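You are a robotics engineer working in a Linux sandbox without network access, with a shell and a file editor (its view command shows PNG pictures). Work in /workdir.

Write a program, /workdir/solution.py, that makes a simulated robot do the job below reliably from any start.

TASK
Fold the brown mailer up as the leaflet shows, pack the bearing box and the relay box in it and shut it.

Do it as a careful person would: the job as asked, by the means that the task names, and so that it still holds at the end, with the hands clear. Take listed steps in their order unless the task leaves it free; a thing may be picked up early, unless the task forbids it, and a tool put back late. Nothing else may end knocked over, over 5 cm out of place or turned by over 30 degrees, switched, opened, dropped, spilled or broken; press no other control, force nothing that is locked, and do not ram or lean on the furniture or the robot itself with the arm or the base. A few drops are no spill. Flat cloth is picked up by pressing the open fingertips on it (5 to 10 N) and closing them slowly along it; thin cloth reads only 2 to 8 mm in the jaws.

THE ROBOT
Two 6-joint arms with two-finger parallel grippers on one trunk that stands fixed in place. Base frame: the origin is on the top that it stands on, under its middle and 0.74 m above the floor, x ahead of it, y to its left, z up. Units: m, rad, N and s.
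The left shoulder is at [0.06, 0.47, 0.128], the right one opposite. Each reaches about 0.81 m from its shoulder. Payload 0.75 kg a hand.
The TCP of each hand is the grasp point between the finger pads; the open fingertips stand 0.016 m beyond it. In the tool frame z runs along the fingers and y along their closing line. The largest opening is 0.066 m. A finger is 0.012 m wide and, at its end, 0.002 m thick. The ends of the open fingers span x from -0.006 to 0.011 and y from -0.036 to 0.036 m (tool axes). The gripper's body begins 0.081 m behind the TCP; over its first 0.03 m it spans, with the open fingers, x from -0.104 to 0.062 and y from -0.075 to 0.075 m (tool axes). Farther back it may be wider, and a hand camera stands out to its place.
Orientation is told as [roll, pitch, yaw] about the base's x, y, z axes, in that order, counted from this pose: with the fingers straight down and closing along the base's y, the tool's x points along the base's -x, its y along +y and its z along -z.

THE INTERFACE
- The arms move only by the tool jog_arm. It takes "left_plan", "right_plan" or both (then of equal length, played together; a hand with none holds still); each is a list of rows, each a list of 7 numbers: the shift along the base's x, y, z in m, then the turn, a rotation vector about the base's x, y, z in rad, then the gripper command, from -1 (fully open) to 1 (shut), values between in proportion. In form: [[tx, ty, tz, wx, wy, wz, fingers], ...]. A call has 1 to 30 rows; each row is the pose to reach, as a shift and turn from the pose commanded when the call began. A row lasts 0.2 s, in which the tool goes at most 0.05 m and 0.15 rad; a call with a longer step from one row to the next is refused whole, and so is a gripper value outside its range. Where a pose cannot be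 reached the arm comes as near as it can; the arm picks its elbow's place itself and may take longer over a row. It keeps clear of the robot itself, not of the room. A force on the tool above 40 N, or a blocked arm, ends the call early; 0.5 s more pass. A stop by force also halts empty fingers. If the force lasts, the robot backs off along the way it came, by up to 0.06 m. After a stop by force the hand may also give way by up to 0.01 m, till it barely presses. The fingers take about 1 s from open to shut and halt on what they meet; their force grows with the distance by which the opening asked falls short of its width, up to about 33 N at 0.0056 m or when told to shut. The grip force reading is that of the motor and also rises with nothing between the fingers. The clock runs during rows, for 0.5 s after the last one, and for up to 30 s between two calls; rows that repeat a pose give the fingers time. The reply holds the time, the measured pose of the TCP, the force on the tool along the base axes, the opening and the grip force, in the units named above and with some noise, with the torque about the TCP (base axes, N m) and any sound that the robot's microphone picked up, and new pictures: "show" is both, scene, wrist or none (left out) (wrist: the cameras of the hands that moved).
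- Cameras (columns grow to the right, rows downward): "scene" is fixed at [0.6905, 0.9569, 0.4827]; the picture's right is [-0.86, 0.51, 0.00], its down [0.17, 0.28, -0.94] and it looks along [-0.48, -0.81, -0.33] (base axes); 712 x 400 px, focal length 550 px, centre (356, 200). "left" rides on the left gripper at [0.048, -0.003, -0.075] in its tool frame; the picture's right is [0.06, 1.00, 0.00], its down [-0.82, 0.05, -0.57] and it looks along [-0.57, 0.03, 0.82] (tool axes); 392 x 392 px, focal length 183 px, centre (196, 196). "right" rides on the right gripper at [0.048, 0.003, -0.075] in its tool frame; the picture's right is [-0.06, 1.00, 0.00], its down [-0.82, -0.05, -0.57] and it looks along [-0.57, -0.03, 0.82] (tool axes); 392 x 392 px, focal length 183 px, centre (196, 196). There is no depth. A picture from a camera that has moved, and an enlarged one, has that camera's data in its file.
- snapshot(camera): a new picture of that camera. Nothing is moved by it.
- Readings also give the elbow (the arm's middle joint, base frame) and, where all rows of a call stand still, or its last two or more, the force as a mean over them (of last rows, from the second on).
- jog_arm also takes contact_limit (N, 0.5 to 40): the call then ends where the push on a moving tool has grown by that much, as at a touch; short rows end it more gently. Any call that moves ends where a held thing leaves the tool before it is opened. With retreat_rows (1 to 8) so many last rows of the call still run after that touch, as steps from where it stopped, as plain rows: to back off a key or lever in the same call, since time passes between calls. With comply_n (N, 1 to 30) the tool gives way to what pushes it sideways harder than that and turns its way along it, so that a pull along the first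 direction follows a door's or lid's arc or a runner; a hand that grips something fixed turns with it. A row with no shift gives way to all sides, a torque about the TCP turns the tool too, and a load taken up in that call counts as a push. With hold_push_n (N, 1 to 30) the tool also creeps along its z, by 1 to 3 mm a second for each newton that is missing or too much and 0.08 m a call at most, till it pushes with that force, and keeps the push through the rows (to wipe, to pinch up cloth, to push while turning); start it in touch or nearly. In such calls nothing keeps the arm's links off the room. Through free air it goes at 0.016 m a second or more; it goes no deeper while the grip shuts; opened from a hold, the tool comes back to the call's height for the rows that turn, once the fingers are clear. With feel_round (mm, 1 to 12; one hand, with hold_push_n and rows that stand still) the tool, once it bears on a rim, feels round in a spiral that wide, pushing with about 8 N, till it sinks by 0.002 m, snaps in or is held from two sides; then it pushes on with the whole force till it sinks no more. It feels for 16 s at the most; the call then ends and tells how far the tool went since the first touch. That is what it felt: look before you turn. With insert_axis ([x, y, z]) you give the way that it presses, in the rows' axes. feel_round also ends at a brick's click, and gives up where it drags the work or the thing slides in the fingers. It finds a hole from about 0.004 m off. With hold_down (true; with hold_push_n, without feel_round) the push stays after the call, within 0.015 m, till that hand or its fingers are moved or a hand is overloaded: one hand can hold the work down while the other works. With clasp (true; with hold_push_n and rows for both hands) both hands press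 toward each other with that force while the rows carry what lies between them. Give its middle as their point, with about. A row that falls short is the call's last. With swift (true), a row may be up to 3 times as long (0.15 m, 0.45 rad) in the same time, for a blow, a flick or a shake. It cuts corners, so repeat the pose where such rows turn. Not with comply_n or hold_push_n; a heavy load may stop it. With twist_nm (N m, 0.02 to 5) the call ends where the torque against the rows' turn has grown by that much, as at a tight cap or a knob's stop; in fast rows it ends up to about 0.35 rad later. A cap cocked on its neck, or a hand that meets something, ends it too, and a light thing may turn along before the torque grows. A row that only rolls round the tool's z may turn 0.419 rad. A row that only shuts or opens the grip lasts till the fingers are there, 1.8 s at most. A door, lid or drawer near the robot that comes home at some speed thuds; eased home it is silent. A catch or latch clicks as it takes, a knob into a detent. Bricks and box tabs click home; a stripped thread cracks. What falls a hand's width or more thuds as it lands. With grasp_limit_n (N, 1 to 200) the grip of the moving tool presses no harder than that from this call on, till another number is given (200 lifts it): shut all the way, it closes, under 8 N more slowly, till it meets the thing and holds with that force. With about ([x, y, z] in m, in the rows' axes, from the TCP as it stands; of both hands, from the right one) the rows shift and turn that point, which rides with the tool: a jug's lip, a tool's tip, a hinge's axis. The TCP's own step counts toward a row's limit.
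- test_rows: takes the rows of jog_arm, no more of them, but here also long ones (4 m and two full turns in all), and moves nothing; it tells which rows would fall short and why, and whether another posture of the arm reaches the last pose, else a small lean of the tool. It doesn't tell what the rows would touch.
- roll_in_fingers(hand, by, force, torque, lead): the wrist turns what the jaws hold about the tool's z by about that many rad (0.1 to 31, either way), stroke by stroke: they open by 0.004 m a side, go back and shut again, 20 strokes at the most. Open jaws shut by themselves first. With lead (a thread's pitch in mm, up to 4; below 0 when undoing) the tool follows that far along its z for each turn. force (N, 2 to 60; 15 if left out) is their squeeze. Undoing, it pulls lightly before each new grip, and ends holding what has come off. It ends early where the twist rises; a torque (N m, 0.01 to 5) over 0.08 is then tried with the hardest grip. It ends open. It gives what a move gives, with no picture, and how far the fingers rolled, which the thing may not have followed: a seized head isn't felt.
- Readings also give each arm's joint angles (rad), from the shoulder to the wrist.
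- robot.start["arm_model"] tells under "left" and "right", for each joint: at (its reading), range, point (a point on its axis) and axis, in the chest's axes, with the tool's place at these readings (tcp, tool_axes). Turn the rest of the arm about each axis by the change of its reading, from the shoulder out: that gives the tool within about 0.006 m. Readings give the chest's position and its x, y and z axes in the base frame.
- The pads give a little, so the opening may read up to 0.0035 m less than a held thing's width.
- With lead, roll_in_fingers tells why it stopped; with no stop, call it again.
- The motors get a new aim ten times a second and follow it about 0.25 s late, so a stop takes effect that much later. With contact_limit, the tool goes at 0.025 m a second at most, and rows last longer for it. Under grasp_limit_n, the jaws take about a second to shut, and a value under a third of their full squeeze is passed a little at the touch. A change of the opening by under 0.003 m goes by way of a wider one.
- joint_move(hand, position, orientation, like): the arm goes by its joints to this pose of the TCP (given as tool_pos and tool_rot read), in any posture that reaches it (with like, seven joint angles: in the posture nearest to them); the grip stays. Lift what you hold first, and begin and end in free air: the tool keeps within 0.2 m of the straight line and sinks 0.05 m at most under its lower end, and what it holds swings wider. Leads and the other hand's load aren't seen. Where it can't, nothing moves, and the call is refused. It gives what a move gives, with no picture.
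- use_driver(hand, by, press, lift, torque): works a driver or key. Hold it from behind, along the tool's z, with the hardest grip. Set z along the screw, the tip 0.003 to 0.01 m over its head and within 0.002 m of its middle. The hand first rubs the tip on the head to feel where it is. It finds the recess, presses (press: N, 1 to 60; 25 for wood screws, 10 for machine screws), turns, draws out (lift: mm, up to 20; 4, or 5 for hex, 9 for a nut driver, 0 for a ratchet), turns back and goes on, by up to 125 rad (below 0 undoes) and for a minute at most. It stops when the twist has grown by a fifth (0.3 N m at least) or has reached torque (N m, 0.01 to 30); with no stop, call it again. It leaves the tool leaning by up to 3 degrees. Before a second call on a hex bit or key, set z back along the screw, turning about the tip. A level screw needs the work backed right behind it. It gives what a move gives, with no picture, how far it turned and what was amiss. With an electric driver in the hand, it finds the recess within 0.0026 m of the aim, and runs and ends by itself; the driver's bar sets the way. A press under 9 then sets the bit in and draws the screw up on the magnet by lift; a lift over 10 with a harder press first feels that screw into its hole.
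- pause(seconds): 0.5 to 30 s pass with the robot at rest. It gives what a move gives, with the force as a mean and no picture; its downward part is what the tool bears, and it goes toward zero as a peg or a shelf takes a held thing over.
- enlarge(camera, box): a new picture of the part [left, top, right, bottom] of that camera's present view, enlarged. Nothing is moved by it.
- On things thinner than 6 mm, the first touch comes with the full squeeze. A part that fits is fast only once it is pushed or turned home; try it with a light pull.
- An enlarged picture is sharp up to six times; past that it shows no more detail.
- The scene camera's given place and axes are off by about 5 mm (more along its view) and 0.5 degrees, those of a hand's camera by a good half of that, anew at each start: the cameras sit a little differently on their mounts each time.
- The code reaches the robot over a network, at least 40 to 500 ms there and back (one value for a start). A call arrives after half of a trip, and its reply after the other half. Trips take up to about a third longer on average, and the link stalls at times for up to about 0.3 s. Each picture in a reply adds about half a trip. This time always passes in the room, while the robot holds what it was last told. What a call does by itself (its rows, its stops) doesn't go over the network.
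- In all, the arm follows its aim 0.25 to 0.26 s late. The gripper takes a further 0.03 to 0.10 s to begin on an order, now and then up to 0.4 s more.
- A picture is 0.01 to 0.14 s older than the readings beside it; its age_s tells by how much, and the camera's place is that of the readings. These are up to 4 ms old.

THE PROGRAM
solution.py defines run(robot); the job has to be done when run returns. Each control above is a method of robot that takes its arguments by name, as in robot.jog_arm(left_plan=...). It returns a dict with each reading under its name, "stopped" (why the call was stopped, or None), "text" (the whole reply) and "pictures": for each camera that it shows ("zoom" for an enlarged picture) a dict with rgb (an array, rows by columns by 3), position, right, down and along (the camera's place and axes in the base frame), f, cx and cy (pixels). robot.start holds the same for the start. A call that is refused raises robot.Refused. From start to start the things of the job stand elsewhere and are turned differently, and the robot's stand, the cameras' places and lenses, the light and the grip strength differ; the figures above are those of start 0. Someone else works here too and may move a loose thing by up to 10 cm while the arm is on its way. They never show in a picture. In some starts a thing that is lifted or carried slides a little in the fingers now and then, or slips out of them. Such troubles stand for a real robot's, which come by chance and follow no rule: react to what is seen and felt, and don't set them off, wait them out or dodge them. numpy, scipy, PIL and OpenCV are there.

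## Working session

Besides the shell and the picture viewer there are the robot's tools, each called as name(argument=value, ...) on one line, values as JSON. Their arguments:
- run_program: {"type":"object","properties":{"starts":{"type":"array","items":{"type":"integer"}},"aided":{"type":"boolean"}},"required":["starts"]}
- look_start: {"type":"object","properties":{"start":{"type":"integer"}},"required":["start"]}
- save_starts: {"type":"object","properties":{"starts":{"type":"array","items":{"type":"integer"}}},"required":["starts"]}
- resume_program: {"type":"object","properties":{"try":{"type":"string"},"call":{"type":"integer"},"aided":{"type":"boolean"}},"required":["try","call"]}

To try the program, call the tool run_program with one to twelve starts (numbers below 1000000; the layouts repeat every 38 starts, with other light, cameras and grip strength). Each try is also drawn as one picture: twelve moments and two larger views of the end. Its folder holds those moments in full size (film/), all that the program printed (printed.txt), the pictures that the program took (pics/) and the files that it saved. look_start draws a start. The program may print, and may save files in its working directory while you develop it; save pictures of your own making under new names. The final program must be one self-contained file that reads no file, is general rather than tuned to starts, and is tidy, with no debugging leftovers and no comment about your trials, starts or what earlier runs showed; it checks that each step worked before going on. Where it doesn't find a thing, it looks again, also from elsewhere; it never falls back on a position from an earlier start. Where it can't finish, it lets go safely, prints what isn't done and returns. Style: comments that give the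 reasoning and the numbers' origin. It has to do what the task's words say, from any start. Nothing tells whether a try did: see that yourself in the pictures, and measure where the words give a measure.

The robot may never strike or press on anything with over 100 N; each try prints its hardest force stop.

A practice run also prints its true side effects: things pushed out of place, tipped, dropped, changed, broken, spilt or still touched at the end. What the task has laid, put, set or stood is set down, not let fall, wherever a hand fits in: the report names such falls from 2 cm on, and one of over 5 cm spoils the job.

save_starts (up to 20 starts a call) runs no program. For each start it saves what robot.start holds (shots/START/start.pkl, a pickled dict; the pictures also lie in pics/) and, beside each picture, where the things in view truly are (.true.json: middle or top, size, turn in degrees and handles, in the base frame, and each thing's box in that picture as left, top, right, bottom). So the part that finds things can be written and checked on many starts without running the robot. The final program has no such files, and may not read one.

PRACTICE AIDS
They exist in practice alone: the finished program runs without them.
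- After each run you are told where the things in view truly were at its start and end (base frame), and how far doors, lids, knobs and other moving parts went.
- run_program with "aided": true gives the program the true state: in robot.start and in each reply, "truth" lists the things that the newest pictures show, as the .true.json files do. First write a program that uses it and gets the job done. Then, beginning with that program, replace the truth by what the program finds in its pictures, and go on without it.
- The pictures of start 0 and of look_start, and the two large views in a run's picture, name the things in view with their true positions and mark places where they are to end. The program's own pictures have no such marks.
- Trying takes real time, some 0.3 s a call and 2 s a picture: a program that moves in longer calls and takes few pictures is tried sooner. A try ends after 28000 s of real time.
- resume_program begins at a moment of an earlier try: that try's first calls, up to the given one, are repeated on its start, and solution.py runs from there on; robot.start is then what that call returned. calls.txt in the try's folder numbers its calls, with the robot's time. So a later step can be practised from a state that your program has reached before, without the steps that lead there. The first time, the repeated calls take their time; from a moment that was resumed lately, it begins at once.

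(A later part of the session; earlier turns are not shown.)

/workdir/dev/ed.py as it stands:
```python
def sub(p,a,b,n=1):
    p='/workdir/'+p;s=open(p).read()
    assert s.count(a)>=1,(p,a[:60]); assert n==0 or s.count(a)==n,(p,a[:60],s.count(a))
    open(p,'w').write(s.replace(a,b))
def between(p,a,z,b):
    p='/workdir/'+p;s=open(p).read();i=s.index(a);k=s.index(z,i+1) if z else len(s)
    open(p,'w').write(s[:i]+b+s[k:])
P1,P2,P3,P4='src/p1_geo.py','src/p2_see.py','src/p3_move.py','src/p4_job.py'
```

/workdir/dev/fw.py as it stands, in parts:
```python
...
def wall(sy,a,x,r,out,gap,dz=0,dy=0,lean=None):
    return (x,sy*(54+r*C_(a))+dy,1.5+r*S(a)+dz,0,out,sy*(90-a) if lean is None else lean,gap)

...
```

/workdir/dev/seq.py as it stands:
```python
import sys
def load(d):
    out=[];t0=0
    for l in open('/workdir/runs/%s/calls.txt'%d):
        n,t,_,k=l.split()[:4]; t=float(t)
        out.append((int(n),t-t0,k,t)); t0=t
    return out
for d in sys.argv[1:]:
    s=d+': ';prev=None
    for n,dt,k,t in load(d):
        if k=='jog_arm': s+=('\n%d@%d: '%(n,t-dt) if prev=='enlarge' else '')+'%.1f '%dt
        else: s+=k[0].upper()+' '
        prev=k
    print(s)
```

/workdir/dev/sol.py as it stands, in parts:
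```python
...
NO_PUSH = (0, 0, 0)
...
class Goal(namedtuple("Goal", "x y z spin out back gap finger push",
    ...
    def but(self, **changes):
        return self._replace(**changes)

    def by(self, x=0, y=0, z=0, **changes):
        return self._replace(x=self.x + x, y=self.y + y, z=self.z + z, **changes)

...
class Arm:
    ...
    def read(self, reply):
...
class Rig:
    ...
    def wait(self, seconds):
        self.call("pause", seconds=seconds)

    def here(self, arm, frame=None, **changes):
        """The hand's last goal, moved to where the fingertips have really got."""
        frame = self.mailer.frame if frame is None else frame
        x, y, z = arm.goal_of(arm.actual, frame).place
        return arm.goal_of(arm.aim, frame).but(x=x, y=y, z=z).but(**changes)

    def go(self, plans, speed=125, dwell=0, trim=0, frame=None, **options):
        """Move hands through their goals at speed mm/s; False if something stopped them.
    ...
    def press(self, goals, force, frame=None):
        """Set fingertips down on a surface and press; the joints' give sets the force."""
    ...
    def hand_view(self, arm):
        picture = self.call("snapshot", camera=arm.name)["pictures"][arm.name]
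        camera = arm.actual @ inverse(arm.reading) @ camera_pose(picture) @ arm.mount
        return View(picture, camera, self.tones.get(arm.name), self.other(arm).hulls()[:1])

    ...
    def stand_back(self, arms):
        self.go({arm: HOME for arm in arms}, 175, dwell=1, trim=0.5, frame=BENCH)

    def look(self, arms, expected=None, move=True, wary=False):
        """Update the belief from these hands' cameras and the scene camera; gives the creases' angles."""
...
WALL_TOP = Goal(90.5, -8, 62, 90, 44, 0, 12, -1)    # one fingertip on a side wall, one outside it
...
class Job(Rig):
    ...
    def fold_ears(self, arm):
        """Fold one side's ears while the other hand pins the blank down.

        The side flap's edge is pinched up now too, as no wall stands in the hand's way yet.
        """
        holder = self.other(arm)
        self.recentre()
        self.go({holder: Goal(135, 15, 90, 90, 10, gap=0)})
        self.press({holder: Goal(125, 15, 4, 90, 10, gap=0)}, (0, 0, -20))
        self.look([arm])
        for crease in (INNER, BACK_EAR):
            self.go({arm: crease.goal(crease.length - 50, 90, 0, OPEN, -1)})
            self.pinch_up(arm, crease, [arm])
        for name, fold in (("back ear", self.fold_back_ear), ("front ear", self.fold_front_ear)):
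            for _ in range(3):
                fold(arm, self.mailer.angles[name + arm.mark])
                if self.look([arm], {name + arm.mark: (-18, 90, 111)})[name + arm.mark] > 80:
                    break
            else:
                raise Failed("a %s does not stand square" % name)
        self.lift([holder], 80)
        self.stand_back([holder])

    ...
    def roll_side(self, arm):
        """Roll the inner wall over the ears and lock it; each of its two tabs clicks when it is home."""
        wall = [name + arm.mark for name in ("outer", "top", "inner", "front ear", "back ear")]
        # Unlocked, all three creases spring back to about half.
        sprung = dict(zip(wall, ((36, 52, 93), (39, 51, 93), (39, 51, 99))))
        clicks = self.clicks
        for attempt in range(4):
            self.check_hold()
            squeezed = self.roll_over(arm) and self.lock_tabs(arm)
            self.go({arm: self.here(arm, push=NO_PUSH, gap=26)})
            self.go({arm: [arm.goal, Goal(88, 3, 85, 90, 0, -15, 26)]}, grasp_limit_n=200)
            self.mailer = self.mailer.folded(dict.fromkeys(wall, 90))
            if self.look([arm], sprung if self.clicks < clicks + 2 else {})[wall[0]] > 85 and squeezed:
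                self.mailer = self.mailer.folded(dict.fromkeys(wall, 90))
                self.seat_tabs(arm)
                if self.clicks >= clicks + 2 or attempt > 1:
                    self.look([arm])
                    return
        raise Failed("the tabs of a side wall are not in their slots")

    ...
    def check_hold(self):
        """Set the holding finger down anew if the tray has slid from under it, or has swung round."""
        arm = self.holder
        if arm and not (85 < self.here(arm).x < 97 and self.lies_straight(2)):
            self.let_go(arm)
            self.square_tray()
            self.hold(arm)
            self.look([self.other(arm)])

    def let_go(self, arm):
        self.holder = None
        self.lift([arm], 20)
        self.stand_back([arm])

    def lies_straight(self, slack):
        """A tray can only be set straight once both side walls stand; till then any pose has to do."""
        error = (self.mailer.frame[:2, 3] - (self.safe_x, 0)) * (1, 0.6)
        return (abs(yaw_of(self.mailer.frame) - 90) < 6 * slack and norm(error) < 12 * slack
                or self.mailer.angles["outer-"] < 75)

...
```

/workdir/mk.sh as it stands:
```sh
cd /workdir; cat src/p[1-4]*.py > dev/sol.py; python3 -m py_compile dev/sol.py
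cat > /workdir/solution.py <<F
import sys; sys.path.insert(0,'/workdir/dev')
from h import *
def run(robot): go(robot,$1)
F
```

```bash
cd /workdir && cat > dev/holds.py <<'E'
import glob,re,sys
for f in sorted(glob.glob('/workdir/runs/*/log.txt')):
    if int(f.split('/')[3][:3])<int(sys.argv[1]): continue
    L=open(f).read().split('\n');o=[]
    for i,l in enumerate(L):
        if re.search(r' hold:\d+/press',l) and not re.search(r' hold:\d+/press',L[i+1]):
            g=lambda l:re.search(r'([+-])\[ *(\S+) +(\S+) +(\S+)\].* w(\d+)',l)
            a,b=g(L[i-1]),g(l);t=re.search(r' t(\d+)',l)
            n=sum(bool(re.search(r' hold:\d+/press',x)) for x in L[max(0,i-12):i+1])
            o.append('%s%s>%s w%s t%s n%d'%(b[1],a[4],b[4],b[5],t[1] if t else 0,n))
    if o: print(f.split('/')[3].replace('_start','/'),' | '.join(o))
E
python3 dev/holds.py 60 | tail -60
```

```text
064/12 +63>63 w0 t0 n3 | +63>63 w0 t0 n3 | -63>61 w0 t0 n3
064/3 +64>63 w0 t0 n3
064/9 +63>62 w0 t0 n3 | +63>63 w0 t0 n3
066/18 +63>63 w0 t0 n3 | +63>62 w0 t0 n3 | -64>64 w0 t1 n3
066/3 +56>41 w0 t0 n3
066/9 +64>64 w0 t0 n3 | +64>64 w0 t0 n3
067/0 +64>64 w0 t0 n3 | +64>64 w0 t0 n3 | -63>63 w0 t0 n3
067/3 +63>62 w0 t0 n3 | +61>61 w0 t0 n3 | -63>63 w0 t0 n3
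067/5 +63>62 w0 t0 n3 | +61>61 w0 t0 n3 | -61>60 w0 t0 n3
067/9 +64>62 w0 t0 n3 | +63>63 w0 t0 n3 | -64>64 w0 t0 n3
070/40 +61>61 w0 t0 n3 | +62>62 w0 t0 n3 | -64>64 w0 t0 n3
070/44 +64>63 w0 t0 n3
070/46 +64>64 w0 t0 n3 | +65>65 w0 t0 n3 | -63>63 w0 t0 n3
071/44 +64>64 w0 t0 n3
072/48 +63>63 w11 t0 n3 | +63>62 w12 t0 n4 | -60>60 w12 t0 n3
072/49 +64>63 w11 t0 n3 | +63>63 w11 t0 n3 | -59>59 w13 t0 n3 | -60>59 w12 t0 n3
072/50 +63>62 w11 t0 n3 | +69>69 w8 t0 n3 | -61>60 w12 t0 n3
072/52 +63>63 w12 t0 n3 | +63>62 w13 t0 n3 | -61>61 w13 t0 n3
072/53 +62>61 w11 t0 n3 | +61>60 w12 t0 n3 | -61>60 w11 t0 n4
072/54 +62>61 w12 t0 n3 | +61>59 w13 t0 n3 | -59>58 w12 t0 n3 | -59>58 w12 t0 n3
072/55 +63>62 w11 t0 n3 | +63>62 w12 t0 n3 | -61>60 w12 t0 n3
073/51 +68>63 w10 t0 n3
074/77 +62>61 w12 t0 n3 | +62>61 w11 t0 n3 | -68>68 w9 t0 n3
074/78 +67>67 w9 t0 n3 | +61>60 w12 t0 n3 | -61>60 w13 t0 n3
074/80 +72>72 w9 t0 n3 | +64>63 w12 t0 n3 | -61>60 w12 t0 n4
074/81 +69>69 w8 t0 n3
074/82 +63>62 w12 t1 n3 | +62>61 w13 t0 n3 | -67>67 w9 t0 n3
074/83 +62>61 w13 t0 n3 | +62>61 w11 t0 n3 | -67>67 w8 t0 n3
074/94 +69>68 w10 t0 n3
074/95 +69>69 w9 t0 n3 | +62>62 w12 t0 n4 | -62>62 w12 t0 n3
075/76 +61>61 w15 t0 n3 | +61>60 w15 t0 n3 | -61>60 w15 t0 n3
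075/77 +61>61 w14 t0 n3 | +62>61 w14 t0 n3 | -61>60 w15 t0 n3
075/82 +62>61 w15 t0 n3 | +62>61 w14 t0 n3 | -60>59 w15 t0 n4
075/84 +63>62 w14 t1 n3 | +62>61 w15 t0 n4 | -61>60 w15 t0 n3
075/85 +63>62 w16 t0 n3 | +63>61 w17 t0 n4 | -61>60 w15 t0 n4
075/94 +61>60 w14 t0 n4 | +61>60 w15 t0 n3 | -61>60 w15 t0 n3
076/86 +63>62 w15 t0 n3 | +63>62 w16 t0 n3 | -60>59 w15 t0 n3
076/87 +62>61 w14 t0 n3 | +62>62 w15 t0 n3 | +62>62 w14 t0 n3 | -61>60 w14 t0 n3
076/88 +62>62 w14 t0 n3 | +62>62 w14 t0 n3 | -62>61 w14 t0 n3
076/89 +61>60 w15 t0 n3 | +61>60 w16 t0 n3 | -60>59 w15 t0 n3
076/90 +62>61 w15 t0 n3 | +62>61 w16 t0 n3 | -61>61 w15 t0 n3
076/91 +61>61 w14 t0 n3 | +60>60 w14 t0 n3 | -60>59 w14 t0 n3
076/92 +62>61 w14 t0 n3 | +61>61 w15 t0 n3 | -60>59 w14 t0 n3
076/93 +62>61 w15 t0 n3 | +61>61 w14 t0 n3 | -60>60 w15 t0 n3
079/87 -61>60 w14 t0 n3
080/87 -61>60 w14 t0 n3
088/33 +62>61 w14 t0 n3 | +62>61 w14 t0 n3 | -61>60 w15 t0 n3
106/3818 +61>61 w14 t1 n3
123/11410 +63>61 w14 t0 n3
126/11410 +62>61 w14 t0 n3 | -61>60 w14 t0 n3
127/11410 +62>61 w15 t0 n3 | -61>59 w15 t0 n3
130/15209 +63>62 w15 t0 n3
130/15215 +60>57 w15 t0 n3 | +60>57 w15 t2 n3
```

```bash
cd /workdir && python3 - <<'E'
import cv2,numpy as np
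a=[cv2.resize(cv2.imread('runs/129_start15215/pics/%s.png'%n)[100:250,120:270],None,fx=4,fy=4,interpolation=cv2.INTER_CUBIC) for n in('330_left','329_right')]
cv2.imwrite('/tmp/m.png',np.clip(np.hstack(a)*1.5,0,255))
E
grep -nE "hold\(|holder|WALL_TOP" src/p4_job.py | grep -v "scoop\|against_holder"; sed -n '/== 6/,/== 7/p' runs/130_start15215/log.txt | cut -c1-150 | tail -24
```

```text
17:WALL_TOP = Goal(90.5, -8, 62, 90, 44, 0, 12, -1)    # one fingertip on a side wall, one outside it
55:        self.holder = None          # the hand that holds the tray by a wall's top
246:                self.hold(self.other(arm))      # or the tray would slide along
332:        arm, holder = self.left, self.right
370:            self.go({arm: goals, holder: [holder.goal.but(push=(0, -goal.push[1], -20)) for goal in goals]},
374:        self.go({arm: Goal(80, -100, 70, 0, 22, -10, 40), holder: Goal(60, 28, 60, 90, 20, gap=0)})
375:        self.press({holder: Goal(60, 28, 4, 90, 20, gap=0)}, (0, 0, -20))
388:        self.lift([holder], 30)
389:        self.go({holder: Goal(170, 15, 100, 90, 10, gap=0)})
396:        holder = self.other(arm)
398:        self.go({holder: Goal(135, 15, 90, 90, 10, gap=0)})
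399:        self.press({holder: Goal(125, 15, 4, 90, 10, gap=0)}, (0, 0, -20))
411:        self.lift([holder], 80)
412:        self.stand_back([holder])
573:            self.check_hold()
635:        self.hold(self.left)
643:    def hold(self, arm):
648:        goal = WALL_TOP
657:        self.holder = arm
659:    def check_hold(self):
661:        arm = self.holder
665:            self.hold(arm)
669:        self.holder = None
703:        self.hold(self.other(arm))
706:            self.check_hold()
758:            self.check_hold()
785:            self.check_hold()
819:            self.check_hold()
look 233 q0.49 0s M(212 4 90) outer+=49 inner+=18 err(0.0 -0.4 -0.8) bear-:94/90
look 235 q0.50 0s M(211 4 90) back=86 err(-0.3 0.1 -0.7) 
236 roll_side:1462/roll_over:1480 +[175  12  79] e[0 2 1] F[-1 -3  4] w32 | 
237 roll_side:1462/roll_over:1481 +[100   9  74] e[ 0 -1 -1] F[9 6 1] w32 | outer+=87 inner+=18
238 roll_side:1462/roll_over:1487 +[65 10 48] e[-1  0  3] F[11  6  1] w32 | outer+=89 top+=97 inner+=31 bear+=91 bear-=94 dM(-4 -6 -4) t0
239 roll_side:1462/roll_over:1489 +[68 11 17] e[-3  1  3] F[7 4 2] w30 | fear+=89 inner+=62 bear+=89
240 roll_side:1462/lock_tabs:1496 +[83 10 19] e[-1  0  1] F[-1 -1 -1] w13 | top+=78 inner+=101 !!
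241 roll_side:1462/lock_tabs:1496 +[82 10 23] e[-2  0  5] F[-11  -6  -4] w13 -[90 29 39] e[ 0 -1 -1] F[-4 -2  1] w2 | 
242 roll_side:1462/lock_tabs:1498 +[89 10 23] e[-1  0  6] F[ 8  5 -1] w8 | top+=80 !!
243 roll_side:1462/lock_tabs:1500 +[89 10 10] e[-1  0  1] F[-1  0  9] w9 | 
244 left_side:1518/roll_side:1463 +[87 10 12] e[-2  1  3] F[ 5  2 -5] w26 | inner+=99
245 left_side:1518/roll_side:1464 +[85  1 91] e[-3 -2  6] F[-1  1 -7] w26 |  dM(0 0 1) t1
246 look:826/stand_back:821 +[152 -10 137] e[-4  0  7] F[-10  -6   2] w66 |  dM(0 -1 -1) t1
look 248 q0.54 0s M(217 -2 87)  err(-2.3 0.9 -0.4) top+:89/80 inner+:90/99
249 roll_side:1468/seat_tabs:1507 +[117 -23 114] e[-1  2  6] F[10  9 -3] w0 |  dM(1 0 -0) t1
250 seat_tabs:1508/press:786 +[ 86 -24  78] e[-2  1  7] F[-2 -1  5] w0 |  dM(0 0 -0) t1
251 seat_tabs:1508/press:790 +[ 86 -24  65] e[-2  1  2] F[-7 -4 15] w0 | outer+=90 top+=86 inner+=93
252 seat_tabs:1508/press:797 +[ 86 -25  64] e[ 0  0 -1] F[-2 -2 26] w0 | top+=94 inner+=86
253 seat_tabs:1509/lift:802 +[ 88 -26  81] e[ 2 -1 -2] F[ 0 -1 -7] w0 | 
254 seat_tabs:1510/stand_back:821 +[162   5 130] e[ 0 -2  0] F[-10  -7   1] w66 |  dM(-1 -0 -0) t1
255 look:826/stand_back:821 +[162   7 130] e[0 0 0] F[-10  -8   1] w66 |  dM(0 0 -0) t1
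look 257 q0.49 0s M(218 -2 87)  err(-2.4 0.4 -0.4) inner+:90/86
258 wait:700 |  dM(0 0 -0) t1
== 7 roll the right side wall[ WARN:0@0.064] global loadsave.cpp:1063 imwrite_ Unsupported depth image for selected encoder is fallbacked to CV_8U.
```

View /tmp/m.png

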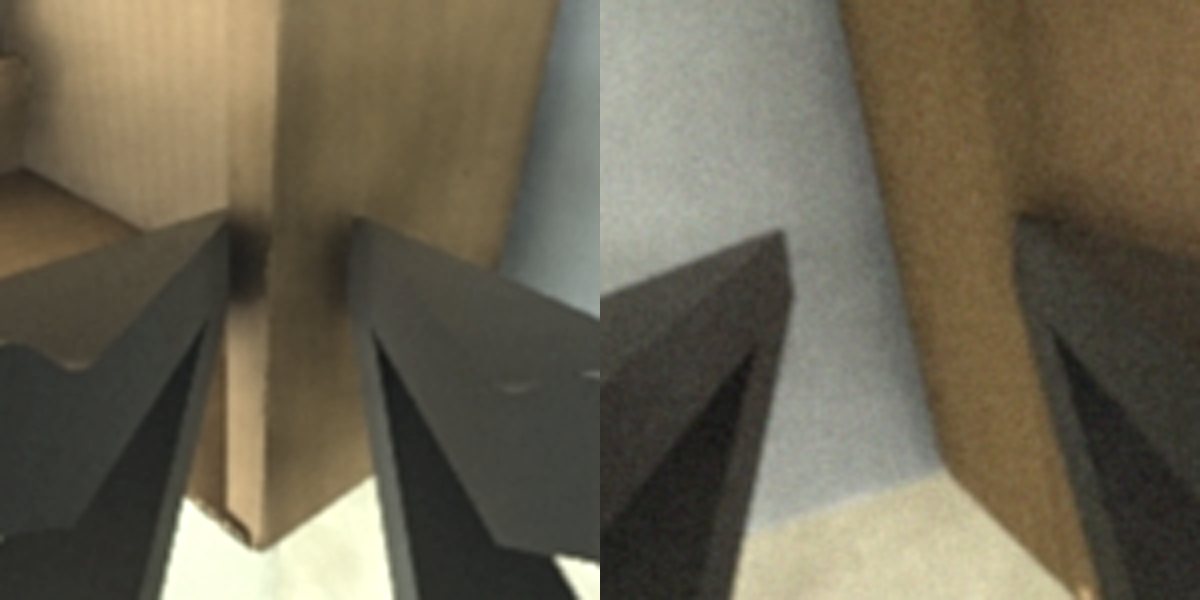

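```bash
cd /workdir && python3 - <<'E'
import sys; sys.path.insert(0,'dev')
from ed import *
between(P4,"""        for _ in range(3):
            self.press({arm: goal}, (-4.5, 0, -21))""","        self.holder = arm",
"""        for lowest in (-3.5, -3.5, -7, -7):
            self.press({arm: goal}, (-4.5, 0, -21))
            # Too far in, the second finger lands on the top (8 mm high), or the first overhangs it
            # (5 mm low) and tips the tray with its pad. Too far out, the first slides down the wall.
            excess = self.here(arm).z - goal.z
            if lowest < excess < 4:
                break
            goal = goal.by(x=2.5 if excess > -7 else -2.5)
""")
sub(P4,'''"""Set the holding finger down anew if the tray has slid from under it, or has swung round."""
        arm = self.holder
        if arm and not (85 < self.here(arm).x < 97 and self.lies_straight(2)):''',
'''"""Set the holding finger down anew if a stop took its push off, or the tray has slid or swung."""
        arm = self.holder
        if arm and not (any(arm.goal.push) and 85 < self.here(arm).x < 97 and self.lies_straight(2)):''')
sub(P4,"""        # Unlocked, all three creases spring back to about half.
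        sprung = dict(zip(wall, ((36, 52, 93), (39, 51, 93), (39, 51, 99))))""",
"""        # Unlocked, all three creases spring back to about half of what they were bent by.
        sprung = dict(zip(wall, ((36, 52, 93), (3, 51, 93), (12, 51, 99))))""")
E
sed -n '/^def scan_place/,/^Item = /p' src/p2_see.py; python3 dev/seq.py 130_start15209
```

```text
def scan_place(views, mailer, reach, swing):
    """Coarse search by silhouette: a grid of 25 mm and 15 degrees, then ever finer steps."""
    local = Mailer(np.eye(4), mailer.angles).outlines()

    def score(option):
        outlines = [carry(option.frame, outline) for outline in local]
        return sum(view.overlap(outlines) for view in views)

    shifts = np.arange(-reach, reach + 1, 25)
    moves = grid(shifts, shifts, np.arange(-swing, swing + 1, 15))
    mailer = max((mailer.shifted(*move) for move in moves), key=score)
    for size in (12, 8, 5, 3):
        moves = grid(*[(0, -size, size)] * 3) * (1, 1, 0.5)
        mailer = max((mailer.shifted(*move) for move in moves), key=score)
    return mailer


def fit(views, mailer, doubts, reaches, place_doubt=(15, 15, 8), camera_doubt=(1, 0.004)):
    """Gauss-Newton fit of the model to the edges.

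    Unknown are the mailer's place, the creases named in doubts and a small
    correction of each camera (mm, rad); each is tied to its first value by its doubt.
    """
    first, cameras, names = mailer, [view.camera for view in views], list(doubts)
    scale = np.r_[place_doubt, list(doubts.values()), np.tile(np.repeat(camera_doubt, 3), len(views))]
    state, head = np.zeros(len(scale)), 3 + len(names)
    for reach in reaches:
        frames, blocks = mailer.panel_frames(), []
        for number, view in enumerate(views):
            edges = find_edges(view, mailer, reach, outline_only=reach > 5)
            block = np.zeros((len(edges.points), len(scale)))
            block[:, :2] = edges.slopes[:, :2]
            block[:, 2] = np.radians(np.cross(edges.points - mailer.frame[:3, 3], edges.slopes)[:, 2])
            for column, name in enumerate(names, 3):
                index, panel = NAMES.index(name), PANELS[name]
                moments = np.cross(edges.points - carry(frames[index], panel.point), edges.slopes)
                axis = np.radians(frames[index, :3, :3] @ panel.axis)
                block[:, column] = moments @ axis * RIDES[index][edges.panels]
            block[:, head + 6 * number:][:, :6] = -np.c_[
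                edges.slopes, np.cross(edges.points - view.camera[:3, 3], edges.slopes)]
            blocks.append((block * scale, edges.offsets, edges.strengths))
        slopes, offsets, strengths = map(np.concatenate, zip(*blocks))
        step = np.zeros(len(scale))
        for spread in (reach, reach / 2, reach / 4, reach / 4):
            # Neighbouring points share their errors, so each is trusted to 1.5 pixels only.
            weights = strengths / (1 + ((offsets - slopes @ step) / spread) ** 2) / 1.5 ** 2
            weighted = slopes.T * weights
            step = np.linalg.solve(weighted @ slopes + np.eye(len(scale)), weighted @ offsets - state)
        state += step
        values = state * scale
        mailer = first.shifted(*values[:3]).folded(
            {name: first.angles[name] + change for name, change in zip(names, values[3:])})
        for view, camera, change in zip(views, cameras, values[head:].reshape(-1, 6)):
            view.camera = pose(turn(change[3:]) @ camera[:3, :3], camera[:3, 3] + change[:3])
    return mailer


def fit_camera(view, mailer, doubt):
    """Find a camera's true pose from the flat blank; gives how well the edges then agree."""
    given, outlines = view.camera, mailer.outlines()

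    def score(camera):
        view.camera = camera
        return view.overlap(outlines)

    for size in (1, 0.7, 0.5, 0.3, 0.2):
        options = [hinge(given[:3, 3], move) @ given
                   for move in grid(*[(0, -size, size)] * 3) * doubt[1]]
        view.camera = given = max(options, key=score)
    fit([view], mailer, {}, (16, 12, 8, 6, 4, 3, 3), (0.01, 0.01, 0.01), doubt)
    return evidence([view], mailer)


def match(views, mailer, expected, reach):
    """Fit the whole model, coarse to fine; gives it and how well the best view agrees.

    With every edge found the agreement is 0.7; with three in four it is 0.45.
    """
    mailer = scan_place(views, mailer, reach, 45 if reach else 0)
    mailer = fit(views, mailer, dict.fromkeys(expected, 3), (10, 8, 6, 4, 3))
    for name, (low, _, high) in expected.items():
        mailer = scan_angle(views, mailer, name, low, high)
    doubts = {name: 4 if name in expected else 1.5 for name in NAMES if mailer.angles[name]}
    mailer = fit(views, mailer, doubts, (4, 3, 3, 2))
    found = [evidence([view], mailer) for view in views]
    return mailer, max(scores.sum() / max(len(scores), 150) for scores in found)


def recognise(views, mailer, expected, wary):
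    """Match the likely shape. In doubt try the others, and other places: it may have been moved.

    expected gives (lowest, likely, highest) for each crease that has moved.
    """
    def shaped(share):
        return mailer.folded({name: np.interp(share, (-1, 0, 1), span) for name, span in expected.items()})

    found, agreement = match(views, shaped(0), expected, 0)
    if agreement > 0.43 and norm((found.frame - mailer.frame)[:2, 3]) < 12 and not wary:
        return found, agreement
    shares = (-1, -0.8, -0.6, -0.4, -0.2, 0, 0.5, 1) if expected else (0,)
    return max((match(views, shaped(share), expected, reach) for share in shares for reach in (0, 150)),
               key=lambda result: result[1])


Item = namedtuple("Item", "name size hue")
130_start15209: 3.2 S S E 
5@3: 4.6 S S 2.2 S S 2.3 S S 2.0 S S 2.2 S S 2.8 S S E P 4.2 S 2.8 S 1.8 1.1 0.8 1.6 1.3 1.8 S 2.1 3.3 4.2 S 3.4 S 2.7 3.3 1.0 S S E 
48@61: 3.9 1.2 0.9 3.2 1.4 3.4 S S E 
57@75: 3.8 1.2 0.8 2.0 1.4 3.4 S S E P 2.1 1.2 1.0 1.5 2.8 1.0 1.5 2.0 S S E 
78@102: 3.6 1.2 1.4 0.9 1.4 1.2 1.9 2.6 1.6 1.5 1.9 5.2 P 4.6 3.4 S S E P 3.4 1.4 1.1 1.0 0.9 S E 
104@165: 3.2 1.3 1.0 1.1 1.2 1.6 3.3 0.9 1.4 3.5 S E 
116@184: 3.2 1.3 1.2 1.0 1.5 2.8 1.0 1.3 3.6 S E 
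127@201: 4.1 1.2 6.6 0.8 2.1 3.2 S E 
135@219: 1.7 3.0 6.6 4.7 P 4.4 3.1 S E 
144@253: 2.3 3.4 P 3.0 1.4 1.1 1.2 1.0 S E 
154@267: 3.4 1.4 1.1 1.1 1.5 3.3 1.5 1.4 3.7 S E 
165@286: 3.4 1.3 1.2 1.0 1.5 2.8 1.0 1.4 3.7 S E 
176@303: 3.7 1.1 1.0 1.5 3.3 1.0 1.4 3.7 S E 
186@320: 3.8 0.9 6.6 0.8 2.1 3.4 S E 
194@338: 1.5 2.9 6.6 4.8 P 4.4 3.5 S E 
203@372: 2.4 3.2 P 1.0 S S E 
210@380: 2.7 3.0 3.2 S E 
215@389: 4.4 2.6 4.6 E 
219@401: 11.8 2.6 0.9 0.8 1.8 1.5 S E P 1.6 1.0 S E 
232@424: 1.4 1.0 S E 
236@427: 3.8 0.9 6.6 4.0 1.8 3.3 S E S E 
246@448: 4.6 2.3 4.1 2.2 2.2 1.5 2.2 1.1 1.5 3.4 S E 
258@473: 1.8 1.2 1.3 0.9 1.4 1.7 1.0 S E P 3.0 1.2 1.1 1.5 2.2 3.4 S E 
276@496: 3.7 1.1 6.6 4.0 1.8 3.3 S E 
284@517: 4.8 2.1 4.2 2.7 2.9 1.5 2.8 0.9 1.6 3.4 S E 
296@544: 1.8 1.1 1.2 1.0 1.3 1.8 0.9 S E 
305@553: 2.1 3.4 P E 
```

```bash
cd /workdir && cat src/p[1-4]*.py | diff - dev/sol_128.py | head -40; python3 dev/seq.py 128_start15209 | sed -n '8,19p'; sed -n '/    def fold_ears/,/    def raise_back/p' src/p4_job.py; cat > solution.py <<'E'
def run(robot):
    print([l for l in robot.start["text"].splitlines() if "stop" in l or "force" in l or "tool_pos" in l or "reach" in l])
    robot.snapshot(camera="right")
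    robot.snapshot(camera="left")
    robot.snapshot(camera="scene")
E
```

```text
1457,1458c1457,1458
<         # Unlocked, all three creases spring back to about half of what they were bent by.
<         sprung = dict(zip(wall, ((36, 52, 93), (3, 51, 93), (12, 51, 99))))
---
>         # Unlocked, all three creases spring back to about half.
>         sprung = dict(zip(wall, ((36, 52, 93), (39, 51, 93), (39, 51, 99))))
1538c1538
<         for lowest in (-3.5, -3.5, -7, -7):
---
>         for _ in range(3):
1540,1541c1540
<             # Too far in, the second finger lands on the top (8 mm high), or the first overhangs it
<             # (5 mm low) and tips the tray with its pad. Too far out, the first slides down the wall.
---
>             # If the second finger has landed on the top, the first stands 8 mm too high.
1543c1542
<             if lowest < excess < 4:
---
>             if -7 < excess < 4:
1545c1544
<             goal = goal.by(x=2.5 if excess > -7 else -2.5)
---
>             goal = goal.by(x=np.sign(excess) * 2.5)
1549c1548
<         """Set the holding finger down anew if a stop took its push off, or the tray has slid or swung."""
---
>         """Set the holding finger down anew if the tray has slid from under it, or has swung round."""
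1551c1550
<         if arm and not (any(arm.goal.push) and 85 < self.here(arm).x < 97 and self.lies_straight(2)):
---
>         if arm and not (85 < self.here(arm).x < 97 and self.lies_straight(2)):
94@153: 3.8 1.4 1.2 0.9 1.0 S E 
101@161: 3.2 1.4 0.9 1.2 1.0 1.5 3.4 1.0 1.4 3.6 S E 
113@180: 3.2 1.3 1.2 1.0 1.5 2.8 1.1 1.4 3.5 S E 
124@197: 4.2 1.0 6.6 0.8 2.1 3.2 S E 
132@215: 1.8 3.0 5.7 P 4.4 3.1 S E 
140@244: 2.2 3.4 3.0 1.4 1.1 1.1 0.9 S E 
149@257: 3.5 1.4 1.1 1.0 1.5 3.3 1.5 1.4 3.7 S E 
160@276: 3.4 1.4 1.1 1.0 1.6 3.2 1.0 1.4 3.8 S E 
171@294: 4.3 1.0 6.6 0.7 2.2 3.3 S E 
179@312: 1.4 2.6 5.8 P 4.2 3.4 S E 
187@340: 2.2 3.2 1.0 S S E 
193@347: 2.7 3.0 3.2 S E 
    def fold_ears(self, arm):
        """Fold one side's ears while the other hand pins the blank down.

        The side flap's edge is pinched up now too, as no wall stands in the hand's way yet.
        """
        holder = self.other(arm)
        self.recentre()
        self.go({holder: Goal(135, 15, 90, 90, 10, gap=0)})
        self.press({holder: Goal(125, 15, 4, 90, 10, gap=0)}, (0, 0, -20))
        self.look([arm])
        for crease in (INNER, BACK_EAR):
            self.go({arm: crease.goal(crease.length - 50, 90, 0, OPEN, -1)})
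            self.pinch_up(arm, crease, [arm])
        for name, fold in (("back ear", self.fold_back_ear), ("front ear", self.fold_front_ear)):
            for _ in range(3):
                fold(arm, self.mailer.angles[name + arm.mark])
                if self.look([arm], {name + arm.mark: (-18, 90, 111)})[name + arm.mark] > 80:
                    break
            else:
                raise Failed("a %s does not stand square" % name)
        self.lift([holder], 80)
        self.stand_back([holder])

    def fold_back_ear(self, arm, angle):
        """One finger lifts the ear, pushes it over and presses it flat; it springs back to upright."""
        ear, lean = BACK_EAR, 20
        depth = min(ear.length * sin(angle) - 5, 13) / cos(lean)

        def at(a, lift=0, press=0):
            tilt = np.interp(a, [90, 140], [lean, 12])
            if a <= 90 - lean:
                # The ear's edge rides on the finger, whose tip is depth beyond it.
                out = ear.length * cos(a) + HALF_CARD - depth * sin(lean)
                z = ear.length * sin(a) + HALF_CARD - depth * cos(lean)
                return ear.goal(out, z, tilt, 40, 1, -lift * cos(a))
            reach = ear.length - max(depth, 12)
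            out, z = reach * cos(a) + HALF_CARD * sin(a), HALF_CARD + reach * sin(a) - HALF_CARD * cos(a)
            return ear.goal(out, z, tilt, 40, 1, -press * sin(a), press * cos(a))

        self.go({arm: [at(angle).by(x=25, z=75), at(angle).by(x=12, z=30)]}, trim=0.7)
        self.go({arm: at(angle).by(x=12)})
        self.go({arm: [at(a, lift=2.5) for a in np.linspace(min(angle, 70), 70, 6)]
                 + [at(a) for a in np.linspace(70, 172, 8)[1:]] + [at(172, press=5)]}, 40, dwell=4)
        self.go({arm: [at(a) for a in np.linspace(172, 86, 5)] + [at(86).by(x=8), at(86).by(x=8, z=50)]})

    def fold_front_ear(self, arm, angle):
        """Grip the upright ear and hold it at 160 degrees for 10 s; it springs back to square."""
        wall = self.mailer.angles["front"]

        def at(a, gap, height=34, reach=40):
            return Goal(90 + reach * cos(a), -54 - height * cos(wall) + reach * sin(a) * sin(wall),
                        HALF_CARD + height * sin(wall) + reach * sin(a) * cos(wall),
                        a, 12 * cos(a), 12 * sin(a) + wall - 90, gap)

        self.go({arm: at(angle, 30, 80)}, trim=0.7)
        self.go({arm: [at(angle, 30), at(angle, 0)]}, dwell=2)
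        self.go({arm: [at(a, 0) for a in np.linspace(angle, 162, 26)]})
        self.wait(10)
        self.go({arm: [at(a, 0) for a in np.linspace(155, 90, 10)] + [at(90, 30), at(90, 30, 90)]})

    def raise_back(self):
```

```bash
cd /workdir && sh mk.sh "src='130_start15215',first=7,last=14"
```

```text
(no output)
```

resume_program(try="130_start15215", call=258, aided=true)

```text
start 15215: the program ran to its end; ended at 1022 s after 224 calls; force stops 0; side effects: none; picture: runs/131_start15215/film.png
truly, at the start (base frame, m): brown mailer middle [0.168, -0.023, 0.002], turned 90.0 degrees; bearing box middle [0.031, -0.185, 0.008], turned 96.0 degrees; brown mailer inside top [0.164, -0.023, 0.003], turned 90.0 degrees; relay box middle [0.049, 0.185, 0.009], turned -166.0 degrees; brown mailer right front ear middle [0.25, 0.09, 0.002], turned to -0.0 degrees (shut 90.0, open 0.0); brown mailer left front ear middle [0.249, -0.137, 0.002], turned to -0.0 degrees (shut 90.0, open 0.0); brown mailer front wall middle [0.251, -0.023, 0.002], turned to 0.0 degrees (shut 90.0, open 0.0); brown mailer right outer wall middle [0.168, 0.1, 0.002], turned to -0.0 degrees (shut 90.0, open 0.0); brown mailer right wall top middle [0.168, 0.133, 0.002], turned to 0.0 degrees (shut 90.0, open 0.0); brown mailer left inner wall middle [0.167, -0.211, 0.002], turned to 0.0 degrees (shut 90.0, open 0.0); brown mailer right inner wall middle [0.168, 0.165, 0.002], turned to 0.0 degrees (shut 90.0, open 0.0); brown mailer left wall top middle [0.167, -0.179, 0.002], turned to 0.0 degrees (shut 90.0, open 0.0); brown mailer left outer wall middle [0.167, -0.146, 0.002], turned to -0.0 degrees (shut 90.0, open 0.0); brown mailer right back ear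 middle [0.086, 0.091, 0.002], turned to 0.0 degrees (shut 90.0, open 0.0); brown mailer left back ear middle [0.085, -0.137, 0.002], turned to 0.0 degrees (shut 90.0, open 0.0); brown mailer back wall middle [0.084, -0.023, 0.002], turned to -0.0 degrees (shut 90.0, open 0.0)
truly, at the end (base frame, m): brown mailer middle [0.214, -0.004, 0.002], turned 87.0 degrees; brown mailer left wall top middle [0.209, -0.094, 0.06], turned to 93.8 degrees (shut 90.0, open 0.0); brown mailer right wall top middle [0.218, 0.086, 0.06], turned to 94.2 degrees (shut 90.0, open 0.0); brown mailer left outer wall middle [0.209, -0.097, 0.031], turned to 89.5 degrees (shut 90.0, open 0.0); brown mailer left lid wing middle [0.207, -0.084, 0.037], turned to 95.2 degrees (shut 90.0, open 0.0); brown mailer left inner wall middle [0.209, -0.09, 0.031], turned to 85.5 degrees (shut 90.0, open 0.0); brown mailer right outer wall middle [0.218, 0.09, 0.031], turned to 89.6 degrees (shut 90.0, open 0.0); brown mailer right lid wing middle [0.215, 0.076, 0.037], turned to 95.4 degrees (shut 90.0, open 0.0); brown mailer right inner wall middle [0.218, 0.082, 0.031], turned to 85.1 degrees (shut 90.0, open 0.0); brown mailer lid middle [0.211, -0.004, 0.059], turned to 92.8 degrees (shut 90.0, open 0.0); brown mailer tuck flap middle [0.264, -0.006, 0.031], turned to 86.7 degrees (shut 90.0, open 0.0); brown mailer front wall middle [0.267, -0.007, 0.031], turned to 91.2 degrees (shut 90.0, open 0.0); brown mailer back wall middle [0.159, -0.001, 0.031], turned to 89.3 degrees (shut 90.0, open 0.0)
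truly, parts that move: brown mailer right front ear turns from 90 (shut) to 0 (open) degrees: -0 at the start, -27.8 to 155.9 on the way, 89.5 at the end; brown mailer left front ear turns from 90 (shut) to 0 (open) degrees: -0 at the start, -27.8 to 159.3 on the way, 89.5 at the end; brown mailer front wall turns from 90 (shut) to 0 (open) degrees: 0 at the start, 0 to 148.4 on the way, 91.2 at the end; brown mailer right outer wall turns from 90 (shut) to 0 (open) degrees: -0 at the start, -0.2 to 90.5 on the way, 89.6 at the end; brown mailer right wall top turns from 90 (shut) to 0 (open) degrees: 0 at the start, 0 to 97.9 on the way, 94.2 at the end; brown mailer left inner wall turns from 90 (shut) to 0 (open) degrees: 0 at the start, 0 to 109.8 on the way, 85.5 at the end; brown mailer right inner wall turns from 90 (shut) to 0 (open) degrees: 0 at the start, 0 to 101 on the way, 85.1 at the end; brown mailer left wall top turns from 90 (shut) to 0 (open) degrees: 0 at the start, 0 to 94.9 on the way, 93.8 at the end
```

```bash
cd /workdir && cat src/p[1-4]*.py > solution.py; R=$(ls -d runs/*_start15215 | tail -1); echo $R; cat $R/out.txt; head -34 $R/log.txt | cut -c1-150; python3 dev/holds.py 131
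```

```text
runs/131_start15215
  !! 297 let_go:1559/lift:802 ['stopped in row 4 (left hand): the held thing left the tool; the commanded pose is now the ']
ok7@300 ok8@315 ok9@363   !! 387 let_go:1559/lift:802 ['stopped in row 4 (left hand): the held thing left the tool; the commanded pose is now the ']
ok10@423 ok11@432 ok12@456 ok13@467 ok14@481 DONE t=1021
== 7 roll the right side wall
259 right_side:1523/hold:1537 +[121  -9 107] e[ 0 -1  0] F[7 7 0] w12 |  dM(0 -1 -0) t1
260 hold:1539/press:786 +[93 -8 70] e[2 0 0] F[ 0 -3  5] w12 |  dM(0 0 -0) t1
261 hold:1539/press:790 +[90 -8 60] e[ 0  0 -2] F[ 0 -1  9] w13 | 
262 hold:1539/press:797 +[90 -8 59] e[-1  0 -1] F[ 3 -2 23] w14 | 
263 right_side:1525 -[ 85   3 102] e[-1 -1  2] F[-2  0 -6] w20 | 
264 look:826/stand_back:821 -[153 -13 133] e[-5 -2  3] F[-10  -5   3] w66 |  dM(0 0 -0) t1
look 266 q0.60 0s M(220 2 86) back=85 err(1.3 -0.3 -0.7) top+:90/94 inner+:90/86
267 right_side:1527/raise_side:1432 -[223  -4  39] e[-1  1  1] F[-3 -1  4] w40 | 
268 right_side:1527/raise_side:1433 -[222  -6   8] e[-2 -1  0] F[-1  0  6] w40 | 
269 right_side:1527/raise_side:1436 -[ 76  -8 107] e[14 -3  6] F[12  6 -2] w40 | inner-=28 top-=7 outer-=87 dM(0 0 -0) t1
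270 right_side:1527/raise_side:1436 -[ 63  -8 105] e[ 1 -3  4] F[11  5 -2] w40 | inner-=32 top-=10 outer-=90 dM(0 0 1) t1
271 right_side:1527/raise_side:1437 -[168  -6 121] e[ 0 -1  0] F[-11  -7   0] w40 | inner-=18 top-=1 outer-=49 dM(0 0 -1) t1
272 look:826/stand_back:821 -[160 -11 131] e[-1 -1  1] F[-11  -7   1] w66 |  dM(-1 -0 -0) t1
look 274 q0.53 0s M(221 3 87) outer-=48 inner-=23 err(3.4 -1.2 -0.5) top+:91/95 inner-:23/18 inner+:90/85
275 roll_side:1462/roll_over:1480 -[174   9  79] e[-1 -1  1] F[ 0 -1  5] w32 |  dM(-0 1 -0) t1
276 roll_side:1462/roll_over:1481 -[100   9  78] e[ 0 -1  3] F[9 4 2] w32 | inner-=20 outer-=87 dM(1 -1 1) t1
277 roll_side:1462/roll_over:1487 -[65  8 50] e[-1 -2  5] F[11  4  1] w32 | fear-=97 inner-=36 inner+=85 top-=85 outer-=91
278 roll_side:1462/roll_over:1489 -[69  9 19] e[-2 -1  5] F[11  3  2] w30 | fear-=91 inner-=62 top-=95 outer-=89 bear-=89
279 roll_side:1462/lock_tabs:1496 -[85  8 20] e[ 1 -2  2] F[ 5  1 -1] w15 | inner-=108 top-=70 dM(-3 -0 -0) t3 !!
280 roll_side:1462/lock_tabs:1496 +[85 -5 57] e[ 0  1 -3] F[ 1  2 22] w15 -[86  8 19] e[ 2 -2  1] F[-8 -4  0] w13 |  dM(1 0 -0) t3
281 roll_side:1462/lock_tabs:1498 -[94  8 18] e[ 4 -2  1] F[10  3  2] w8 | inner-=110 dM(0 0 -0) t3
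282 roll_side:1462/lock_tabs:1500 -[93  8  6] e[ 3 -2 -3] F[-2 -1 12] w9 | inner-=103 top-=78 dM(2 0 -0) t0
283 right_side:1528/roll_side:1463 -[94  7  5] e[ 1  0 -1] F[-1  0  2] w26 | inner-=101
284 right_side:1528/roll_side:1464 -[88  2 84] e[ 0 -1 -1] F[-5 -2 -5] w26 | 
285 look:826/stand_back:821 -[163 -10 131] e[ 0 -1  1] F[-11  -7   2] w66 | 
look 287 q0.53 0s M(220 1 87) outer-=89 top-=79 inner-=52 err(0.6 -0.7 -1.3) top+:91/95 inner-:52/101 inner+:90/85
288 roll_side:1468/seat_tabs:1507 -[117 -24 111] e[-1  1  3] F[10  6 -3] w0 | 
289 seat_tabs:1508/press:786 -[ 88 -24  77] e[0 1 6] F[-2 -2  5] w0 | 
290 seat_tabs:1508/press:790 -[ 86 -24  63] e[-2  1  0] F[ 0  0 12] w0 | inner-=98 top-=82 !!
291 seat_tabs:1508/press:797 -[ 86 -24  62] e[ 0  0 -1] F[-1  0 27] w0 | inner-=92 top-=88
292 seat_tabs:1509/lift:802 -[ 86 -25  79] e[ 1 -1 -3] F[-1 -1 -7] w0 | fear-=89
293 seat_tabs:1510/stand_back:821 -[159 -10 127] e[-2 -1 -3] F[-11  -5   1] w66 | 
294 look:826/stand_back:821 -[162  -8 128] e[ 1  1 -2] F[-9 -3 -3] w66 | 
131/15215 +60>59 w14 t0 n3 | +59>59 w14 t0 n4 | -58>58 w14 t0 n10 | -59>59 w14 t0 n3
```

```bash
cd /workdir && cat src/p[1-4]*.py > dev/sol.py; cat > dev/holdtest.py <<'E'
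from h import *
import h
def f(j,xs=(90.5,92,93.5,95,96.5,89),push=(-4.5,0,-21)):
    ims=[];arm=j.left
    for i,x in enumerate(xs):
        g=WALL_TOP.but(x=x)
        j.go({arm:g.by(x=30,z=45,out=30)});j.press({arm:g},push)
        if i==0:
            e=j.here(j.right,push=NO_PUSH);j.go({j.right:[e,e.but(gap=20),e.by(y=-25,z=60,gap=20)]});j.stand_back([j.right])
        j.wait(2);v=j.hand_view(arm);j.hand_view(j.right)
        im=cv2.resize(np.ascontiguousarray(v.src[0]['rgb'][120:220,145:245]),None,fx=2.5,fy=2.5,interpolation=cv2.INTER_CUBIC)
        cv2.putText(im,str(x),(2,14),0,.5,(255,255,0),1);ims.append(im)
        print(x,j.here(arm).place,'w%.1f'%arm.width,'tilt',j.tilt,j.things['brown mailer']['centre'])
        j.let_go(arm);j.look(j.arms)
    cv2.imwrite('holds.png',cv2.convertScaleAbs(np.hstack(ims)[...,::-1],alpha=1.4))
E
cat > solution.py <<'E'
import sys; sys.path.insert(0,'/workdir/dev')
from holdtest import *
def run(robot): h.go(robot,src='130_start15215',first=7,fn=f)
E
grep -E "hold:" runs/131_start15215/log.txt | tail -19 | cut -c1-110
```

```text
365 hold:1539/press:786 +[93 -9 70] e[ 2 -1  0] F[-1 -2  3] w12 | 
366 hold:1539/press:786 +[91 -9 72] e[ 1 -1  2] F[ 0 -3  4] w12 | 
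367 hold:1539/press:790 +[90 -8 59] e[ 0  0 -3] F[0 0 7] w13 | 
368 hold:1539/press:797 +[90 -7 59] e[ 0  0 -1] F[ 3 -1 22] w14 | 
394 fold_wing:1592/hold:1537 -[123  -6 105] e[ 2  2 -2] F[0 2 3] w12 | 
395 hold:1539/press:786 -[93 -6 68] e[ 3  2 -2] F[-1 -1  4] w12 | 
396 hold:1539/press:786 -[93 -8 70] e[2 0 0] F[1 1 2] w12 | 
397 hold:1539/press:790 -[91 -8 60] e[ 0  0 -2] F[ 0 -2 11] w13 | 
398 hold:1539/press:797 -[91 -8 58] e[ 0  0 -1] F[ 8 -2 20] w15 | fear-=91 inner-=86 top-=94 outer-=91 bear-=9
399 hold:1539/press:786 -[93 -7 70] e[0 1 0] F[-1 -2  4] w12 | fear-=89 bear-=89
400 hold:1539/press:790 -[93 -9 59] e[ 0 -1 -3] F[-1 -2  9] w13 | 
401 hold:1539/press:797 -[92 -9 58] e[-1 -1 -1] F[ 5 -1 19] w15 | 
402 hold:1539/press:786 -[95 -8 69] e[ 0  0 -1] F[-1 -2  4] w12 | 
403 hold:1539/press:790 -[97 -8 58] e[ 1  0 -4] F[1 1 9] w13 | 
404 hold:1539/press:797 -[97 -8 58] e[ 0  0 -1] F[ 4 -2 20] w14 | 
439 check_hold:1554/hold:1537 -[122 -10 106] e[ 1 -2 -1] F[-2 -1  5] w12 | 
440 hold:1539/press:786 -[90 -9 70] e[ 0 -1  0] F[-1 -1  4] w12 | 
441 hold:1539/press:790 -[91 -8 59] e[ 1  0 -3] F[-2 -2  9] w13 | 
442 hold:1539/press:797 -[91 -8 59] e[-1  0 -1] F[ 4 -4 22] w14 | fear-=91 bear-=91
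```

resume_program(try="130_start15215", call=258, aided=true)

```text
start 15215: the program ran to its end; ended at 667 s after 81 calls; force stops 0; side effects: none; picture: runs/132_start15215/film.png
truly, at the start (base frame, m): brown mailer middle [0.168, -0.023, 0.002], turned 90.0 degrees; bearing box middle [0.031, -0.185, 0.008], turned 96.0 degrees; brown mailer inside top [0.164, -0.023, 0.003], turned 90.0 degrees; relay box middle [0.049, 0.185, 0.009], turned -166.0 degrees; brown mailer right front ear middle [0.25, 0.09, 0.002], turned to -0.0 degrees (shut 90.0, open 0.0); brown mailer left front ear middle [0.249, -0.137, 0.002], turned to -0.0 degrees (shut 90.0, open 0.0); brown mailer front wall middle [0.251, -0.023, 0.002], turned to 0.0 degrees (shut 90.0, open 0.0); brown mailer right outer wall middle [0.168, 0.1, 0.002], turned to -0.0 degrees (shut 90.0, open 0.0); brown mailer right wall top middle [0.168, 0.133, 0.002], turned to 0.0 degrees (shut 90.0, open 0.0); brown mailer left inner wall middle [0.167, -0.211, 0.002], turned to 0.0 degrees (shut 90.0, open 0.0); brown mailer right inner wall middle [0.168, 0.165, 0.002], turned to 0.0 degrees (shut 90.0, open 0.0); brown mailer left wall top middle [0.167, -0.179, 0.002], turned to 0.0 degrees (shut 90.0, open 0.0); brown mailer left outer wall middle [0.167, -0.146, 0.002], turned to -0.0 degrees (shut 90.0, open 0.0); brown mailer right back ear middle [0.086, 0.091, 0.002], turned to 0.0 degrees (shut 90.0, open 0.0); brown mailer left back ear middle [0.085, -0.137, 0.002], turned to 0.0 degrees (shut 90.0, open 0.0); brown mailer back wall middle [0.084, -0.023, 0.002], turned to -0.0 degrees (shut 90.0, open 0.0)
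truly, at the end (base frame, m): brown mailer middle [0.226, -0.007, 0.002], turned 89.0 degrees; brown mailer inside top [0.222, -0.007, 0.003], turned 89.0 degrees; relay box middle [0.049, 0.185, 0.009], turned -166.0 degrees; brown mailer left lid wing middle [0.16, -0.109, 0.113], turned to 0.5 degrees (shut 90.0, open 0.0); brown mailer right lid wing middle [0.165, 0.098, 0.113], turned to 0.9 degrees (shut 90.0, open 0.0); brown mailer right wall top middle [0.228, 0.083, 0.06], turned to 93.1 degrees (shut 90.0, open 0.0); brown mailer left front ear middle [0.256, -0.097, 0.031], turned to 92.5 degrees (shut 90.0, open 0.0); brown mailer left back ear middle [0.191, -0.095, 0.032], turned to 93.7 degrees (shut 90.0, open 0.0); brown mailer right outer wall middle [0.229, 0.086, 0.031], turned to 89.5 degrees (shut 90.0, open 0.0); brown mailer right back ear middle [0.196, 0.084, 0.032], turned to 89.4 degrees (shut 90.0, open 0.0); brown mailer right inner wall middle [0.228, 0.079, 0.031], turned to 86.2 degrees (shut 90.0, open 0.0); brown mailer left inner wall middle [0.222, -0.194, 0.01], turned to 15.6 degrees (shut 90.0, open 0.0); brown mailer right front ear middle [0.26, 0.082, 0.031], turned to 89.4 degrees (shut 90.0, open 0.0); brown mailer left wall top middle [0.223, -0.163, 0.002], turned to 0.4 degrees (shut 90.0, open 0.0); brown mailer left outer wall middle [0.223, -0.13, 0.002], turned to 0.0 degrees (shut 90.0, open 0.0); brown mailer lid middle [0.162, -0.006, 0.113], turned to 0.1 degrees (shut 90.0, open 0.0)
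truly, parts that move: brown mailer right front ear turns from 90 (shut) to 0 (open) degrees: -0 at the start, -0 to 91.2 on the way, 89.4 at the end; brown mailer left front ear turns from 90 (shut) to 0 (open) degrees: -0 at the start, -0 to 92.5 on the way, 92.5 at the end; brown mailer front wall turns from 90 (shut) to 0 (open) degrees: 0 at the start, 0 to 87.6 on the way, 87.5 at the end; brown mailer right outer wall turns from 90 (shut) to 0 (open) degrees: -0 at the start, -0 to 90.6 on the way, 89.5 at the end; brown mailer right wall top turns from 90 (shut) to 0 (open) degrees: 0 at the start, 0 to 94.3 on the way, 93.1 at the end; brown mailer left inner wall turns from 90 (shut) to 0 (open) degrees: 0 at the start, 0 to 15.8 on the way, 15.6 at the end; brown mailer right inner wall turns from 90 (shut) to 0 (open) degrees: 0 at the start, 0 to 86.3 on the way, 86.2 at the end; brown mailer left wall top turns from 90 (shut) to 0 (open) degrees: 0 at the start, 0 to 1 on the way, 0.4 at the end
```

```bash
cd /workdir && cat src/p[1-4]*.py > solution.py; cat runs/132_start15215/out.txt; grep ^look runs/132_start15215/log.txt | cut -c1-70; cp runs/132_start15215/holds.png /tmp/m.png
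```

```text
90.5 [89.8 -7.7 57.6] w14.6 tilt 0 [0.225, 0.003, 0.002]
  !! 268 let_go:1559/lift:802 ['stopped in row 4 (left hand): the held thing left the tool; the commanded pose is now the ']
92 [90.4 -8.4 60.7] w14.6 tilt 0 [0.226, -0.006, 0.002]
93.5 [92.5 -8.5 60.9] w14.6 tilt 0 [0.226, -0.006, 0.002]
95 [94.  -7.8 60.9] w14.8 tilt 0 [0.227, -0.006, 0.002]
96.5 [96.6 -7.5 59.5] w14.3 tilt 0 [0.227, -0.007, 0.002]
89 [89.  -9.2 61. ] w14.3 tilt 0 [0.226, -0.007, 0.002]
look 274 q0.53 0s M(220 -8 88)  err(0.4 0.8 -1.2) inner+:90/86
look 287 q0.55 0s M(220 -8 88)  err(0.2 -0.2 -1.2) inner+:91/86
look 300 q0.53 0s M(220 -8 88)  err(0.4 -0.5 -1.2) inner+:91/86
look 313 q0.54 0s M(220 -9 88)  err(-0.1 0.2 -1.2) inner+:91/86
look 326 q0.54 0s M(220 -9 88)  err(-0.3 -0.5 -1.0) inner+:91/86
look 339 q0.53 0s M(220 -10 88)  err(-0.1 -0.6 -1.0) inner+:91/86
```

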